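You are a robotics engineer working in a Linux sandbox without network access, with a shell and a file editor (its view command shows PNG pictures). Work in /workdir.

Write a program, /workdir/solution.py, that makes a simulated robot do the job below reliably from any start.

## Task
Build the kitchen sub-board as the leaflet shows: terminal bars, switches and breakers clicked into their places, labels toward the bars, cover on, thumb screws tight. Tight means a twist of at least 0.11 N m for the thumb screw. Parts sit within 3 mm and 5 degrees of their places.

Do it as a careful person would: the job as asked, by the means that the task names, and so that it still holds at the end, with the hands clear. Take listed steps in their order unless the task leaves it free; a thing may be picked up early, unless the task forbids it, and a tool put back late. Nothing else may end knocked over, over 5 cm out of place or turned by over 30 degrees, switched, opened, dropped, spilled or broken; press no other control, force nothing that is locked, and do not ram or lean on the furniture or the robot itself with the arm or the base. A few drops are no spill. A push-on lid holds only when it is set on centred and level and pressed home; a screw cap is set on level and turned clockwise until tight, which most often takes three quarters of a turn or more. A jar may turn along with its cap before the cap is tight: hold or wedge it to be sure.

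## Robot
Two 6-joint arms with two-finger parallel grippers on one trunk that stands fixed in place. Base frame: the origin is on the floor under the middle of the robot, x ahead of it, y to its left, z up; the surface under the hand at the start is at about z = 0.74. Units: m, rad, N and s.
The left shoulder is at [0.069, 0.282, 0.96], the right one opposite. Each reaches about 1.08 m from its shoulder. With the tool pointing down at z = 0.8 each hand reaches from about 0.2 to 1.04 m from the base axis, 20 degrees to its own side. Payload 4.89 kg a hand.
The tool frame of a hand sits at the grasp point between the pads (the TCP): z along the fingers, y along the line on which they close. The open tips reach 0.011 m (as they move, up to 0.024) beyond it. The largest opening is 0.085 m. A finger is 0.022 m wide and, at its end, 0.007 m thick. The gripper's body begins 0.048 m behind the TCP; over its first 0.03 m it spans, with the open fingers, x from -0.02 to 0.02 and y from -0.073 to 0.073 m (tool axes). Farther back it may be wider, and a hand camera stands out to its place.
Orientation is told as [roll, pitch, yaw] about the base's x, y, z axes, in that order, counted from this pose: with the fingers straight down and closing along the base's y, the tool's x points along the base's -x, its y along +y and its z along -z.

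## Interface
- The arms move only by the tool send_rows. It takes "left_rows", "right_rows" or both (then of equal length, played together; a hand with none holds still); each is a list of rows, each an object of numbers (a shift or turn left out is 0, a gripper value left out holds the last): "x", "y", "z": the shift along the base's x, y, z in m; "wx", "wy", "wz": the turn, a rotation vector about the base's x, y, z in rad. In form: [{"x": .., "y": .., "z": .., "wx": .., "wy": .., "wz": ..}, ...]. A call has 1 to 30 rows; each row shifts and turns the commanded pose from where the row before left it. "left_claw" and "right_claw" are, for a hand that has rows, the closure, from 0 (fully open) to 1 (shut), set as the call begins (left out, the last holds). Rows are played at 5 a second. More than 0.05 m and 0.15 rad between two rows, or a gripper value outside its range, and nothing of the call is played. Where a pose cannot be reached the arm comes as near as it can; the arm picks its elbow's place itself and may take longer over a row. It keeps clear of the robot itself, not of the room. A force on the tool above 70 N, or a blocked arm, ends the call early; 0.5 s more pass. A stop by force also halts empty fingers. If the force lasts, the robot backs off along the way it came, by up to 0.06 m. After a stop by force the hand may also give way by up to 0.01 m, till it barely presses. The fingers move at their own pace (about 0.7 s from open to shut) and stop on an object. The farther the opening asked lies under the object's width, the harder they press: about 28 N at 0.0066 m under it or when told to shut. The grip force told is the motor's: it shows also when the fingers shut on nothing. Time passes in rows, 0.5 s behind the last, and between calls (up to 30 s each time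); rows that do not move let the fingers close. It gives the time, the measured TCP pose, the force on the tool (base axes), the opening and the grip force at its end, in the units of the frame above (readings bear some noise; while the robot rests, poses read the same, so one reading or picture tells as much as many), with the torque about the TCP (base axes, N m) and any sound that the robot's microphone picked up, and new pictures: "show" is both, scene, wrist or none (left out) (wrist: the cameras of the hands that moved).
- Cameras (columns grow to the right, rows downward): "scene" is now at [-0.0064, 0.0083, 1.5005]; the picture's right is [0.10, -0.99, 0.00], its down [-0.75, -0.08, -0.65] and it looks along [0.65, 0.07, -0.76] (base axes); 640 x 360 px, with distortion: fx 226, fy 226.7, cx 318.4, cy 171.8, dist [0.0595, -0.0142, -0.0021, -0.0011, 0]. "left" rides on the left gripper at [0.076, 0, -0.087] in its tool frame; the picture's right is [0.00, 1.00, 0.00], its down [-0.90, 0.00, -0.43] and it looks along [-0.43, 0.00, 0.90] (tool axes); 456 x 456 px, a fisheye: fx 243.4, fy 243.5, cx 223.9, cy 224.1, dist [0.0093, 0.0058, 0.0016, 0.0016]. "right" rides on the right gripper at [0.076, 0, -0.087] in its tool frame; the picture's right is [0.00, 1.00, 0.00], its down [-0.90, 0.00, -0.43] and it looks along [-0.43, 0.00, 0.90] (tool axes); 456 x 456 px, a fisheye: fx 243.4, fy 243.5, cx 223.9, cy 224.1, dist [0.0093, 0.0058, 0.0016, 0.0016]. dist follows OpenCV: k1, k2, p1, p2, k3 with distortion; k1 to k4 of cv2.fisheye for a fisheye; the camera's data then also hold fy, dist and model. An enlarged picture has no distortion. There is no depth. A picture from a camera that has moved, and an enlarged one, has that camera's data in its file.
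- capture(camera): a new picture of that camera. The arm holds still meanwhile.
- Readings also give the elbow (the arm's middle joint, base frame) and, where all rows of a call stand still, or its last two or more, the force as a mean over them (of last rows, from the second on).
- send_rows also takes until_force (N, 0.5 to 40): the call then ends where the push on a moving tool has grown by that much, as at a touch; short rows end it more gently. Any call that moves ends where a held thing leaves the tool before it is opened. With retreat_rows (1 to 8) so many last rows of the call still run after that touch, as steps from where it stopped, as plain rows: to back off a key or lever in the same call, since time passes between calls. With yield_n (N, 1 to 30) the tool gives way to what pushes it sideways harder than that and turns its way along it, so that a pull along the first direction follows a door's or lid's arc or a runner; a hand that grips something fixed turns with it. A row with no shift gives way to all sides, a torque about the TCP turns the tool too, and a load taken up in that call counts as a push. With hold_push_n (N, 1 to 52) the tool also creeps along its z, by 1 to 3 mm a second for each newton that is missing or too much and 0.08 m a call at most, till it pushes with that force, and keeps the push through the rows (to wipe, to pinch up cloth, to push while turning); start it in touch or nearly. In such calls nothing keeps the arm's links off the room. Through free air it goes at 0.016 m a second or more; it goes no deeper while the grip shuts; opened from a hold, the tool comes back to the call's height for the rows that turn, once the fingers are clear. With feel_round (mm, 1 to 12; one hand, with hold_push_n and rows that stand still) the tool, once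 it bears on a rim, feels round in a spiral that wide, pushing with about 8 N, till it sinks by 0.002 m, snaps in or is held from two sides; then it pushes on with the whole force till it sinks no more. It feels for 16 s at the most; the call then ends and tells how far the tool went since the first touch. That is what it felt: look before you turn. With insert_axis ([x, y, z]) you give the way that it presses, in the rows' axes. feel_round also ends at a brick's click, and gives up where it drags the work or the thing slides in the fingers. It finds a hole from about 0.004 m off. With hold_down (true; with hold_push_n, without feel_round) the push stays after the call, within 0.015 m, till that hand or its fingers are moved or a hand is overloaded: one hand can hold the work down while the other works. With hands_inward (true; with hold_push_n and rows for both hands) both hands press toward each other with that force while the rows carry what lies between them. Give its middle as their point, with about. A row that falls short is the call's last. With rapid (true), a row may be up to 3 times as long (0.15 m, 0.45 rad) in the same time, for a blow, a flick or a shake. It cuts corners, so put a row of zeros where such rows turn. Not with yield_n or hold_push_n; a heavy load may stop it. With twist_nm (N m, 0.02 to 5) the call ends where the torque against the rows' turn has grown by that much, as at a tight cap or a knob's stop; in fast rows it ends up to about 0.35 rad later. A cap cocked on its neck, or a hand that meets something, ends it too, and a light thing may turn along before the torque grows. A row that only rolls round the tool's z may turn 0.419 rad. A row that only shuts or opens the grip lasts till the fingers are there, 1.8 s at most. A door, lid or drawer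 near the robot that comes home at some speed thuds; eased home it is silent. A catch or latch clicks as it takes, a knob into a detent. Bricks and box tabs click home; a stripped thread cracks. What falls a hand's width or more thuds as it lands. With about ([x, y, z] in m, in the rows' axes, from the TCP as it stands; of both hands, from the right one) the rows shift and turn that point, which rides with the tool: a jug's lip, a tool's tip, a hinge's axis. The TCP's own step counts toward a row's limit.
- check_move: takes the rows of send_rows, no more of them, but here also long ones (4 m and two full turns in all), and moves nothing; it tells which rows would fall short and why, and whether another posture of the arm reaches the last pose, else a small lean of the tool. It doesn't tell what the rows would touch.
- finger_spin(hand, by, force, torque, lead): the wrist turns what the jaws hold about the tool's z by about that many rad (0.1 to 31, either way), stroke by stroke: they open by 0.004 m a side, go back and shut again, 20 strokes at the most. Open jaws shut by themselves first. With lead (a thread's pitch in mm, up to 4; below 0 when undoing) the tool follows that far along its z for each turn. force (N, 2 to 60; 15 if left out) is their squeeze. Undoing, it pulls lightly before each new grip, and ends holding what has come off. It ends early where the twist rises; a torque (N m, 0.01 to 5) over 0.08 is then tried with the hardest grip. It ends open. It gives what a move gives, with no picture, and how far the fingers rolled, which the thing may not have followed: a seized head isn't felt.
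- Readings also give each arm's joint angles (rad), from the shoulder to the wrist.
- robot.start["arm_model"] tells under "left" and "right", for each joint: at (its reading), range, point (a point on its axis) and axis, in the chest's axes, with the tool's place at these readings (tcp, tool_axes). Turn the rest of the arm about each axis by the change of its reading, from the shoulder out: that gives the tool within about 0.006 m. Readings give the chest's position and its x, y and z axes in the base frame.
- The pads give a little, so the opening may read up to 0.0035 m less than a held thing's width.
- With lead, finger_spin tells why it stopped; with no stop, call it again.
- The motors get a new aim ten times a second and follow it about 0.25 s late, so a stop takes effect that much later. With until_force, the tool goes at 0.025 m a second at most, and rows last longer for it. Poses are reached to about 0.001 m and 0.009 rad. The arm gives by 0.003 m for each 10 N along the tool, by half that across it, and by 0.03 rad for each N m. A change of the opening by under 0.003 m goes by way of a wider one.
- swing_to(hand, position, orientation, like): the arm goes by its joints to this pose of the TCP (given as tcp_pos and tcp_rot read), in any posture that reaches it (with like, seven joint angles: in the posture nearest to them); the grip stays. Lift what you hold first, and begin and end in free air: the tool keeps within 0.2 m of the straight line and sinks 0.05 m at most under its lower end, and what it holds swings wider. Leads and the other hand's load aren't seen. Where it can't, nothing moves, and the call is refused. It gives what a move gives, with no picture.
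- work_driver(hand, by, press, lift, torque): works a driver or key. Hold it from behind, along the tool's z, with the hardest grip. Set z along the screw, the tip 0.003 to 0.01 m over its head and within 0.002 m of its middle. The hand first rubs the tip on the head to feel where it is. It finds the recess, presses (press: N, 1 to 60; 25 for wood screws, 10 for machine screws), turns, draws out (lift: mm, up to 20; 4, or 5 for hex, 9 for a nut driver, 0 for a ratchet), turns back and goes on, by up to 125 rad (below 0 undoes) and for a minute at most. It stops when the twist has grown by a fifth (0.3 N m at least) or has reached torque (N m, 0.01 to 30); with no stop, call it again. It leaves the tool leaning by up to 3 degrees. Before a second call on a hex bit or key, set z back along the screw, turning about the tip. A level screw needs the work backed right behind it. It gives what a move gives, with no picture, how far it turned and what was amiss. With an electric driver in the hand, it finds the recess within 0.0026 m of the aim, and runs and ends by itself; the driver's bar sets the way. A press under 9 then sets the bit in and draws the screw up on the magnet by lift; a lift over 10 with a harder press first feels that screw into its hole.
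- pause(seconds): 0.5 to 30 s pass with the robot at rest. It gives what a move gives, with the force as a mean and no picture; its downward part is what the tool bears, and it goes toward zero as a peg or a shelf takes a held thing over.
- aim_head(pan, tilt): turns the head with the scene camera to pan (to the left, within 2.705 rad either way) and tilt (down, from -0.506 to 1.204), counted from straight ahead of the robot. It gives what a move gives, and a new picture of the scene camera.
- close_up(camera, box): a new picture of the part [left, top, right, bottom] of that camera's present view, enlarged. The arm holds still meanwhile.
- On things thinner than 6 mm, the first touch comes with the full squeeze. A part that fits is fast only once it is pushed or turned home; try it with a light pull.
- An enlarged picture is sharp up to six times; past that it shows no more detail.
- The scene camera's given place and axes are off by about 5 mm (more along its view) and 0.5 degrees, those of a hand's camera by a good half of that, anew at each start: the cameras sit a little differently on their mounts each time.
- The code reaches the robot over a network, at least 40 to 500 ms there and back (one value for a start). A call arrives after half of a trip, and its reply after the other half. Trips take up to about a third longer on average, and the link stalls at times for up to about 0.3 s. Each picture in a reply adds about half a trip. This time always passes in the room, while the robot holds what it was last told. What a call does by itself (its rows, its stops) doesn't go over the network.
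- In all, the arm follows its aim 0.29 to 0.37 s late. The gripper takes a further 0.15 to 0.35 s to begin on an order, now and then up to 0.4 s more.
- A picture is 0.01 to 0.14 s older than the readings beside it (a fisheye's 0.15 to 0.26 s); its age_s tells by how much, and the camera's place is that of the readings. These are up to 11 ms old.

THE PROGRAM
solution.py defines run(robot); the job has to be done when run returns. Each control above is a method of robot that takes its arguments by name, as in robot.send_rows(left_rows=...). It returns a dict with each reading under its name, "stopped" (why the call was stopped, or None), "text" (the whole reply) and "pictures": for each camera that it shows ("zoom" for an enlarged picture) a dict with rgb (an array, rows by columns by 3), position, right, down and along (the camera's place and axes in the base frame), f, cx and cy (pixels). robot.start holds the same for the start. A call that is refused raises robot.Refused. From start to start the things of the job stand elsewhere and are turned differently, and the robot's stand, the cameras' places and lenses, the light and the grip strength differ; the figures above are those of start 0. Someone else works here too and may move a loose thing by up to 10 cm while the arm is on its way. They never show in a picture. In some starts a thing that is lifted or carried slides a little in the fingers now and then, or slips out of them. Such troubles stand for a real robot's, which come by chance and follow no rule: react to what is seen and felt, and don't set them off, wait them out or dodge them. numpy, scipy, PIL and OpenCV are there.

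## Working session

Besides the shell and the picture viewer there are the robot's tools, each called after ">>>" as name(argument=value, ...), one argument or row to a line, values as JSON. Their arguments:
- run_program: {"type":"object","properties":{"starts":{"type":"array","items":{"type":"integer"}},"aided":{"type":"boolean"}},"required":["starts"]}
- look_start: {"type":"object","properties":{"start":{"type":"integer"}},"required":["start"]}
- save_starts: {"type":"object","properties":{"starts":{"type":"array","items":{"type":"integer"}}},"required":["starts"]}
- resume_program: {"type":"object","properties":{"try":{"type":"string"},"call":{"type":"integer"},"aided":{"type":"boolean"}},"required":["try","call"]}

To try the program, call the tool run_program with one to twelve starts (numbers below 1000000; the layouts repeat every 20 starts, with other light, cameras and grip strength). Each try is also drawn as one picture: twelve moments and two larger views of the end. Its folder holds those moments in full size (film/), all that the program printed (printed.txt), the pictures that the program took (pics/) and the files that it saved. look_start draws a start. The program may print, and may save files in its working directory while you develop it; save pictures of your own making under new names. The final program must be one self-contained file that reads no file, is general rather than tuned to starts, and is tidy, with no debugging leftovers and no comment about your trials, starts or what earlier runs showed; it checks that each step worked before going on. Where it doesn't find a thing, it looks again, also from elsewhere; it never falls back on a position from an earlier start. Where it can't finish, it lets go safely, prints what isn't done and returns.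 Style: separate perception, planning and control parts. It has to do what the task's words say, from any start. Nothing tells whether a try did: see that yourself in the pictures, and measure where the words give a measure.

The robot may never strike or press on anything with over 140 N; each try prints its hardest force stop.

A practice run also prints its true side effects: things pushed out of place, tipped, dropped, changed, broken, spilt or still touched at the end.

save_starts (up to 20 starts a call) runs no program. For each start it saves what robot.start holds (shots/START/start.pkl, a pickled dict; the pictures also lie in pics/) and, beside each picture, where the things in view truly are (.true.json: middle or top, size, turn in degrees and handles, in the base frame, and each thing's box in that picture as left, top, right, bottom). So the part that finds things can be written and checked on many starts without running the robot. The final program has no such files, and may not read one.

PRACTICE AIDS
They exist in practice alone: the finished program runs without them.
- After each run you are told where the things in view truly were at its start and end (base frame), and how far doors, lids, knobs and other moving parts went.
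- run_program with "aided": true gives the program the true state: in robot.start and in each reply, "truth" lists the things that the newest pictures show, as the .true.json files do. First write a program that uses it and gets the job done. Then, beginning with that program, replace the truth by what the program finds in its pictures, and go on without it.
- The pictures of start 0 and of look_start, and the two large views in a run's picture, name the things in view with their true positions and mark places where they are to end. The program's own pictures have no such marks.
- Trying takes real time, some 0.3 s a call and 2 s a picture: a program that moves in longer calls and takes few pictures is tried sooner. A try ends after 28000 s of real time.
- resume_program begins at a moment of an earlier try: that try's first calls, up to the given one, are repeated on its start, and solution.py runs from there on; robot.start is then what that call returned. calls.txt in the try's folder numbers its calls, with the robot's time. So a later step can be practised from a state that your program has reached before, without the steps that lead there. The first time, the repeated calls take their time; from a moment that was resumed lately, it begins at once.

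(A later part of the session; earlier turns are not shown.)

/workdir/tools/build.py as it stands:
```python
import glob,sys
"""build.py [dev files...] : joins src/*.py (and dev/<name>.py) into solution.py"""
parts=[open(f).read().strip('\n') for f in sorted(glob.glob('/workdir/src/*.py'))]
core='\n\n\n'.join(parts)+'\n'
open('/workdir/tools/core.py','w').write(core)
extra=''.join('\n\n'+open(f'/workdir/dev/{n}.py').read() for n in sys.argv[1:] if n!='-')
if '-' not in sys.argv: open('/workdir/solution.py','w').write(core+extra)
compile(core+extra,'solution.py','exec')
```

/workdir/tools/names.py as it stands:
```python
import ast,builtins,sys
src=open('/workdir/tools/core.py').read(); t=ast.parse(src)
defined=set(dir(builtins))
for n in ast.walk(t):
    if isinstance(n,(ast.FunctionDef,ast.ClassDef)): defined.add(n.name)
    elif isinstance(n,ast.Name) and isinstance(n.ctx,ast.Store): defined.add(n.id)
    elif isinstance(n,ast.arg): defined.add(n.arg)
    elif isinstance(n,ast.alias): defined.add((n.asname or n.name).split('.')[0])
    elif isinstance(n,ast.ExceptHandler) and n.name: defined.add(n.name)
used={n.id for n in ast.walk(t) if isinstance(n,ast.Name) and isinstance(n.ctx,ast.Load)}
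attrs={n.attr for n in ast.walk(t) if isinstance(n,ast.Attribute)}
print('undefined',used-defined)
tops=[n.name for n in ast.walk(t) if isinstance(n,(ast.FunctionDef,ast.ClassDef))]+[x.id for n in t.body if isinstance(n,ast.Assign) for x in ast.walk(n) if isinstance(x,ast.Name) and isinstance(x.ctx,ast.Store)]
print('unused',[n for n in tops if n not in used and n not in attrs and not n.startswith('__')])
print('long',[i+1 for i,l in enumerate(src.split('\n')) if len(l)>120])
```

```bash
cd /workdir; export OMP_NUM_THREADS=1 OPENBLAS_NUM_THREADS=1; python tools/build.py log strip && python tools/names.py; grep -n "rough=\|thorough=" solution.py | head -20; cat src/e_planning.py
```

```text
undefined set()
unused []
long [634, 1374, 1375, 1855]
844:def refine(sights, shape, pose, spread, rough=False):
938:    def best_fit_at(self, thing, sights, spot, thorough=False, rough=False):
955:    def candidates(self, thing, views, thorough=False, rough=False):
964:    def search(self, thing, views, rough=False):
966:        best = (self.candidates(thing, views, rough=rough) or [Fit()])[0]
977:                    fit = self.best_fit_at(stand, sights, spot, rough=True)
1713:    def locate(self, thing, views, thorough=False):
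1771:        scene.search(scene.box, views, rough=True)
# ======================================================================================
# Planning
# ======================================================================================

DOWN = frame(np.diag([-1.0, 1.0, -1.0]))    # the tool's axes with the fingers straight down
CRUISE = 0.125                              # over the table, for the lowest point that travels
MOST_LEAN, MOST_REGRASPS = 1.0, 2
RELEASE_GAP = 2.5 * MM
STROKE = 1.5                                # as far as the fingers can roll beside a switch
MARGINS = {"finger": 1 * MM, "link": 2 * MM, "body": 6 * MM}


class Setback(Exception):
    """A step went otherwise than planned; it may be tried again."""


def beam(start, end, half, beyond):
    """A box around a link's axis: its pose and its half sides."""
    pose = shift(*(start + end) / 2) @ swing(Z, unit(end - start))
    return pose, (half, half, np.linalg.norm(end - start) / 2 + beyond)


class Arm:
    """Where an arm can put its hand, elbow up, and where its links then are."""
    UPPER, FORE, INSET, WRIST, HAND = 0.425, 0.392, 0.134, 0.1, 0.242
    MOST_SPAN, MOST_ROLL = 0.811, 2.85
    OTHERS_ROOM = 0.29      # around the other arm's shoulder

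    def __init__(self, name):
        self.name, self.side = name, 1 if name == "left" else -1
        self.base = np.array([0.06, 0.42 * self.side, 0.96])

    def _wrist(self, place, pointing):
        """The wrist's centre, the normal of the arm's plane, and the direction of the link before the hand."""
        centre = place - self.HAND * pointing
        x, y, _ = centre - self.base
        heading = np.arctan2(y, x) + self.side * np.arcsin(min(1.0, self.INSET / np.hypot(x, y)))
        across = np.array([-np.sin(heading), np.cos(heading), 0])
        return centre, across, unit(np.cross(pointing, across))

    def roll(self, pose):
        """The last joint's angle at this pose of the tool."""
        ahead = self._wrist(pose[:3, 3], pose[:3, 2])[2]
        return np.arctan2(-pose[:3, 0] @ np.cross(ahead, pose[:3, 2]), -pose[:3, 0] @ ahead)

    def pose_at(self, place, pointing, roll):
        ahead = self._wrist(place, pointing)[2]
        x = -np.cos(roll) * ahead - np.sin(roll) * np.cross(ahead, pointing)
        return frame(np.column_stack([x, np.cross(pointing, x), pointing]), place)

    def links(self, pose):
        """The wrist and forearm as solids, or None if the pose is out of reach."""
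        centre, across, ahead = self._wrist(pose[:3, 3], pose[:3, 2])
        bend = centre - self.WRIST * ahead
        end = bend + self.side * self.INSET * across
        out = end - self.base
        span = np.linalg.norm(out)
        crowding = np.hypot(*(centre - self.base * (1, -1, 1))[:2]) < self.OTHERS_ROOM
        if crowding or not 0.22 < span < self.MOST_SPAN or abs(self.roll(pose)) > self.MOST_ROLL:
            return None
        along = (self.UPPER ** 2 - self.FORE ** 2 + span ** 2) / (2 * span)
        elbow = self.base + (along * out + np.sqrt(self.UPPER ** 2 - along ** 2) * np.cross(out, across)) / span
        poses, half = zip(beam(centre + 0.05 * pose[:3, 2], centre, 0.04, 0.045), beam(centre, bend, 0.038, 0.045),
                          beam(bend, end, 0.038, 0.045), beam(end, elbow, 0.04, 0.04))
        return Solids(np.array(poses), np.array(half), np.full(4, 8 * MM))

    def sweep(self, start, end):
        """Close-set poses from start (left out) to end, on which the last joint turns steadily."""
        rolls = self.roll(start), self.roll(end)
        turning = abs(rolls[1] - rolls[0]) + angle_between(start[:3, 2], end[:3, 2])
        count = int(max(apart(start, end)[0] / 0.0149, turning / 0.06)) + 1
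        return [self.pose_at((1 - t) * start[:3, 3] + t * end[:3, 3], unit((1 - t) * start[:3, 2] + t * end[:3, 2]),
                             (1 - t) * rolls[0] + t * rolls[1]) for t in np.arange(1, count + 1) / count]


@lru_cache(maxsize=None)
def hand_solids(opening):
    shape = hand_shape(opening)
    return shape.solids(np.array([MARGINS[kind] for kind in shape.colours[:-1]]))


@dataclass
class Rig:
    """An arm, its hand's opening, and the solids of what it holds in the tool's frame."""
    arm: Arm
    opening: float
    load: Solids = None

    @property
    def solids(self):
        hand = hand_solids(round(self.opening, 4))
        return Solids.joined([hand, self.load]) if self.load else hand

    def slack(self, poses, obstacles, enough=0.01):
        """The least spare room at these poses, up to enough; -1 if one is out of reach."""
        links = [self.arm.links(pose) for pose in poses]
        if not all(links):
            return -1.0
        return Solids.joined([self.solids.at(poses), *links]).slack(obstacles, enough)

    def lowest(self, pose):
        solids = self.solids.at(pose)
        return (solids.poses[:, 2, 3] - (np.abs(solids.poses[:, 2, :3]) * solids.half).sum(1)).min()


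def perches(rig, pose, table_z):
    """Poses over this one at travelling height, drawn back towards the shoulder more and more."""
    rise = max(0.0, table_z + CRUISE - rig.lowest(pose))
    back = unit((rig.arm.base - pose[:3, 3]) * (1, 0.3, 0))
    return [shift(*(distance * back + rise * Z)) @ pose for distance in (0, 0.025, 0.05, 0.1, 0.17, 0.26)]


def perch(rig, pose, scene, obstacles):
    """The free pose at travelling height that is nearest to this one."""
    return max(perches(rig, pose, scene.table_z), key=lambda p: min(rig.slack([p], obstacles), 0))


def route(rig, start, goal, scene, obstacles):
    """Waypoints to the goal: straight if it is near, else up, across and down."""
    allowed = min(0.0, max(rig.slack([start], obstacles), -0.02), max(rig.slack([goal], obstacles), -0.002)) - 0.5 * MM

    def free(*stops):
        return all(rig.slack(rig.arm.sweep(a, b), obstacles) >= allowed for a, b in zip(stops, stops[1:]))

    def ways_up(pose):
        ways = []
        for top in perches(rig, pose, scene.table_z):
            rise = top[2, 3] - pose[2, 3]
            ways += [stops for stops in ([pose, shift(z=share * rise) @ pose, top] for share in (1, 0.4, 0))
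                     if free(*stops)][:1]
        return ways

    if np.hypot(*(goal - start)[:2, 3]) < 0.06 and apart(start, goal)[1] < 0.3 and free(start, goal):
        return [goal]
    ways_out = ways_up(start) or [[start, perch(rig, start, scene, obstacles)]]
    pairs = itertools.product(enumerate(ways_out), enumerate(ways_up(goal)))
    for (_, out), (_, into) in sorted(pairs, key=lambda pair: pair[0][0] + pair[1][0]):
        if free(out[-1], into[-1]):
            return out[1:] + into[::-1]
    raise Setback("there is no free way")


@dataclass(eq=False)
class Grasp:
    tool: np.ndarray    # the tool's pose in the part's frame
    width: float
    reach: float        # of the fingertips beyond the TCP
    cost: float


def face_grasps(part, axis, block, extra_cost):
    """Grasps that pinch a block of the part along an axis, from all around and at many depths."""
    span = np.reshape(block[:6], (3, 2)) * MM
    closing, width = np.eye(3)[axis], span[axis, 1] - span[axis, 0]
    stations = [[span[k].mean()] if k == axis else np.arange(span[k, 0] + MM / 2, span[k, 1], MM) for k in range(3)]
    face = np.array(list(itertools.product(*stations)))
    enough, reach = min(0.25 * len(face), 100), fingertip(width)
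    for tilt in np.radians(np.arange(-180, 180, 15)):
        pointing = apply(turn(closing * tilt), -Z)
        sideways = np.cross(closing, pointing)
        for depth, offset in itertools.product(np.arange(-16, 15, 2) * MM, np.arange(-12, 13, 3) * MM):
            tip = span.mean(1) + depth * pointing + offset * sideways
            behind = (tip - face) @ pointing
            touched = face[(behind > 0) & (behind < PAD_LENGTH) & (np.abs((face - tip) @ sideways) < PAD_WIDTH / 2)]
            if len(touched) >= enough:
                lever = np.hypot(*(touched.mean(0) - span.mean(1))[:2])
                cost = extra_cost + 0.6 * np.log(400 / min(len(touched), 400)) + 40 * lever + 15 * abs(offset)
                for sign in (1, -1):
                    axes = np.column_stack([sign * sideways, sign * closing, pointing])
                    yield Grasp(frame(axes, tip - reach * pointing), width, reach, cost)


@lru_cache(maxsize=None)
def grasps(part):
    return [grasp for pinch in part.pinches for grasp in face_grasps(part, *pinch)]


@lru_cache(maxsize=None)
def suits(part, grasp):
    """Whether nothing of the hand but its pads meets the part."""
    hand = hand_solids(round(grasp.width + 2.6 * MM, 4)).at(grasp.tool @ shift(z=1.2 * MM))
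    return hand.slack(part.shape.solids()) > 0


def standoff(part, tool, opening):
    """How far the tool, at this pose in the part's frame, has to draw back to be clear of the part."""
    return fingertip(opening) - apply(inv(tool), part.shape.corners)[:, 2].min() + 12 * MM


def lean(tool):
    return np.arccos(np.clip(-tool[..., 2, 2], -1, 1))


def tightness(slack):
    return max(0.0, 1 - slack / (5 * MM)) ** 2


def pick_cost(arm, part, pose, grasp, obstacles):
    """The cost of picking the part from this pose, and the opening to come with; None if it cannot be done."""
    tool = pose @ grasp.tool
    closed = Rig(arm, grasp.width).slack([tool @ shift(z=MM), shift(z=0.025) @ tool], obstacles)
    if closed < 0:
        return None
    options = []
    for gap, cost in ((7 * MM, 0), (3.5 * MM, 0.5)):
        opening = min(grasp.width + 2 * gap, WIDEST)
        back = standoff(part, grasp.tool, opening)
        slack = Rig(arm, opening).slack([tool @ shift(z=-share * back) for share in (0, 0.5, 1)], obstacles)
        if slack >= 0:
            options.append((cost + tightness(min(slack, closed)) + 0.03 * arm.roll(tool) ** 2, opening))
        if slack > 2 * MM:
            break
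    return min(options, default=None)


def put_cost(arm, tool, width, obstacles):
    """The cost of letting go with the tool at this pose; None if it cannot be done."""
    poses = [tool, tool @ shift(z=-0.03), shift(z=0.025) @ tool, shift(z=0.06) @ tool]
    slack = Rig(arm, width + 2 * RELEASE_GAP).slack(poses, obstacles)
    if slack >= 0:
        slack = min(slack, Rig(arm, width).slack([tool], obstacles))
    return tightness(slack) + 0.03 * arm.roll(tool) ** 2 if slack >= 0 else None


def best_put(arm, targets, tool, width, obstacles):
    """Of the part's target poses, the one that suits a hold (the tool in the part's frame), with its cost."""
    best = None
    for target in sorted(targets, key=lambda t: abs(arm.roll(t @ tool)))[:8]:
        cost = put_cost(arm, target @ tool, width, obstacles)
        if cost is not None and (best is None or cost < best[0]):
            best = cost, target
            if cost < 0.3:
                break
    return best


def free_places(scene, part):
    """A few level places on the table or on a board with room for the part and the fingers, best first."""
    radius = np.hypot(*part.shape.corners[:, :2].T).max() + 8 * MM
    obstacles, near = scene.obstacles(part), (part.middle + scene.box.middle) / 2
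    places = []
    for x, y in itertools.product(np.arange(0.38, 0.8, 0.02), scene.box.pose[1, 3] + np.arange(-0.44, 0.45, 0.02)):
        z, level = scene.table_z, scene.area[0, 1] + 2 * radius < y < scene.area[1, 1] - 2 * radius
        for board in (board for board in scene.boards if board.pose is not None):
            outside = (np.abs(apply(inv(board.pose), (x, y, z))[:2]) - board.shape.spans[0, :2, 1]).max()
            level &= abs(outside) > radius + 5 * MM
            z += board.shape.spans[0, 2, 1] * (outside < 0)
        column = Solids(shift(x, y, z + 0.2)[None], np.array([[radius, radius, 0.1]]), np.zeros(1))
        foot = Solids(shift(x, y, z + 0.06)[None], np.array([[radius, radius, 0.048]]), np.zeros(1))
        above = Solids(*(values[obstacles.poses[:, 2, 3] > z] for values in vars(obstacles).values()))
        room = Solids.joined([column, foot]).slack(above, 0.07) if level else -1
        if room > 0:
            places.append((np.hypot(x - near[0], y - near[1]) + abs(x - 0.55) - 6 * room, (x, y, z)))
    chosen = []
    for _, place in sorted(places):
        if len(chosen) < 4 and all(np.hypot(*np.subtract(place, other)[:2]) > 0.1 for other in chosen):
            chosen.append(place)
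    return chosen


def turned_around(part, up, place):
    """The poses in which the part may rest at the place with that direction up."""
    return [resting(part.shape, up, yaw, np.array(place)) for yaw in np.arange(12) * np.pi / 6]


def level_spin(part, pose):
    """The turn of a round part about its axis that makes its y axis level."""
    slope_x, slope_y = pose[2, :2]
    if not part.is_round or np.hypot(slope_x, slope_y) < 0.3:
        return frame()
    return turn(Z * np.arctan2(slope_y, slope_x))


def clears_ground(part, pose, options):
    """For each grasp, whether the fingertips stay over the ground that the part rests on at this pose."""
    tools = pose @ np.array([grasp.tool for grasp in options])
    tips = tools[:, 2, 3] + tools[:, 2, 2] * [grasp.reach for grasp in options]
    return tips - np.abs(tools[:, 2, 0]) * PAD_WIDTH / 2 > apply(pose, part.shape.corners)[:, 2].min()


@dataclass
class Goal:
    """Poses that a part may be taken to; they differ by turns about the upright."""
    targets: list
    is_seat: bool = False
    puts: dict = field(default_factory=dict)    # best_put for each (arm, grasp) that has been tried


@dataclass
class Transfer:
    """How a part is to be picked and where it then goes."""
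    cost: float
    arm: Arm
    tool: np.ndarray    # the tool's pose in the part's frame
    width: float
    opening: float
    target: np.ndarray
    to_seat: bool


class Planner:
    """Finds the way of a part to its seat that takes the fewest regrasps."""

    def __init__(self, scene, part, arms):
        self.scene, self.part, self.arms = scene, part, arms
        self.obstacles = scene.obstacles(part)
        self.seat = Goal([scene.box.pose @ part.seat @ spin for spin in part.spins], is_seat=True)
        self.stopovers = {}

    def _queue(self, pose, goal, shunned):
        """The (cost, arm, spin, grasp) with which the hand leans no more than it may, cheapest first."""
        part, options = self.part, grasps(self.part)
        tools = np.array([grasp.tool for grasp in options])
        put_lean = lean(goal.targets[0] @ tools)
        costs = np.array([grasp.cost for grasp in options]) + (3 if goal.is_seat else 1) * put_lean ** 2
        costs += 0.4 * goal.is_seat * (tools[:, :2, 0] @ part.lead_in[:2] < 0)  # the camera sees more from the free side
        can_put = (put_lean < (part.lean if goal.is_seat else MOST_LEAN)) & clears_ground(part, goal.targets[0], options)
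        queue = []
        for spin in (level_spin(part, pose) @ spin for spin in part.spins):
            picks = pose @ spin @ tools
            fine = np.flatnonzero(can_put & (lean(picks) < MOST_LEAN) & clears_ground(part, pose @ spin, options))
            totals = costs + lean(picks) ** 2
            for failed in shunned:
                totals += 2 * (np.abs(picks[:, :3, 1] @ failed[:3, 1]) > 0.9) * (picks[:, :3, 2] @ failed[:3, 2] > 0.95)
            for arm in self.arms:
                crossing = 0.7 * (arm.side * (pose[1, 3] - self.scene.box.pose[1, 3]) < 0)
                queue += [(totals[k] + crossing, arm, spin, options[k]) for k in fine]
        return sorted(queue, key=lambda entry: entry[0])

    def best_transfer(self, pose, goal, shunned=(), choices=30):
        """The cheapest of the first few transfers from the pose to the goal that can be done, or None."""
        found, hopeless = [], set()
        for cost, arm, spin, grasp in self._queue(pose, goal, shunned):
            if len(found) >= choices or any(cost > transfer.cost for transfer in found):
                break
            bearing = arm, id(spin), grasp.tool[:3, :3].tobytes()
            if bearing in hopeless or goal.puts.get((arm, grasp), True) is None or not suits(self.part, grasp):
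                continue
            pick = pick_cost(arm, self.part, pose @ spin, grasp, self.obstacles)
            if not pick:
                drawn_back = pose @ spin @ grasp.tool @ shift(z=-0.015)
                if Rig(arm, grasp.width).slack([drawn_back], self.obstacles) < -6 * MM:
                    hopeless.add(bearing)
                continue
            if (arm, grasp) not in goal.puts:
                goal.puts[arm, grasp] = best_put(arm, goal.targets, grasp.tool, grasp.width, self.obstacles)
            if goal.puts[arm, grasp]:
                put, target = goal.puts[arm, grasp]
                found.append(Transfer(cost + pick[0] + put, arm, spin @ grasp.tool, grasp.width, pick[1],
                                      target @ inv(spin), goal.is_seat))
        return min(found, key=lambda transfer: transfer.cost, default=None)

    def _stopover(self, regrasps, rest, place):
        """The poses at the place from which the part gets to its seat with so many regrasps. Those are
        preferred from which it also does when it ends up turned a little."""
        poses = turned_around(self.part, self.part.rests[rest], place)
        onward = list(self.goals(regrasps - 1, [place]))
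        good = np.array([any(self.best_transfer(pose, goal, choices=1) for goal in onward) for pose in poses])
        safe = good & np.roll(good, 1) & np.roll(good, -1)
        return Goal(list(itertools.compress(poses, safe if safe.any() else good)))

    def goals(self, regrasps, places):
        """Where the part may be taken so that it gets to its seat with so many regrasps."""
        if not regrasps:
            yield self.seat
            return
        for key in itertools.product([regrasps], range(len(self.part.rests)), places):
            if key not in self.stopovers:
                self.stopovers[key] = self._stopover(*key)
            if self.stopovers[key].targets:
                yield self.stopovers[key]

    def first_transfer(self, shunned):
        places = []
        for regrasps in range(MOST_REGRASPS + 1):
            for goal in self.goals(regrasps, places):
                transfer = self.best_transfer(self.part.pose, goal, shunned)
                if transfer:
                    return transfer
            places = places or free_places(self.scene, self.part)
        raise Setback("there is no way to grasp it")


def plan_turning(scene, screw, arms):
    """The arm that turns a thumb screw, and its tool's pose in the box's frame in the middle of a stroke."""
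    options, obstacles = [], scene.obstacles(scene.box)
    for arm, yaw in itertools.product(arms, (0, np.pi)):
        tool = shift(*screw.seat[:2, 3], (COVER_Z + COVER_TOP + 3) * MM + fingertip(SCREW_HEAD)) @ turn(Z * yaw) @ DOWN
        pose = scene.box.pose @ tool
        if Rig(arm, 0.03).slack([pose @ turn(Z * STROKE * share) for share in (-0.5, 0, 0.5)], obstacles) > 0:
            options.append((abs(arm.roll(pose)) - 10 * arm.side * pose[1, 3], arm, tool))
    if not options:
        raise Setback("neither hand can turn it")
    return min(options, key=lambda option: option[0])[1:]
```

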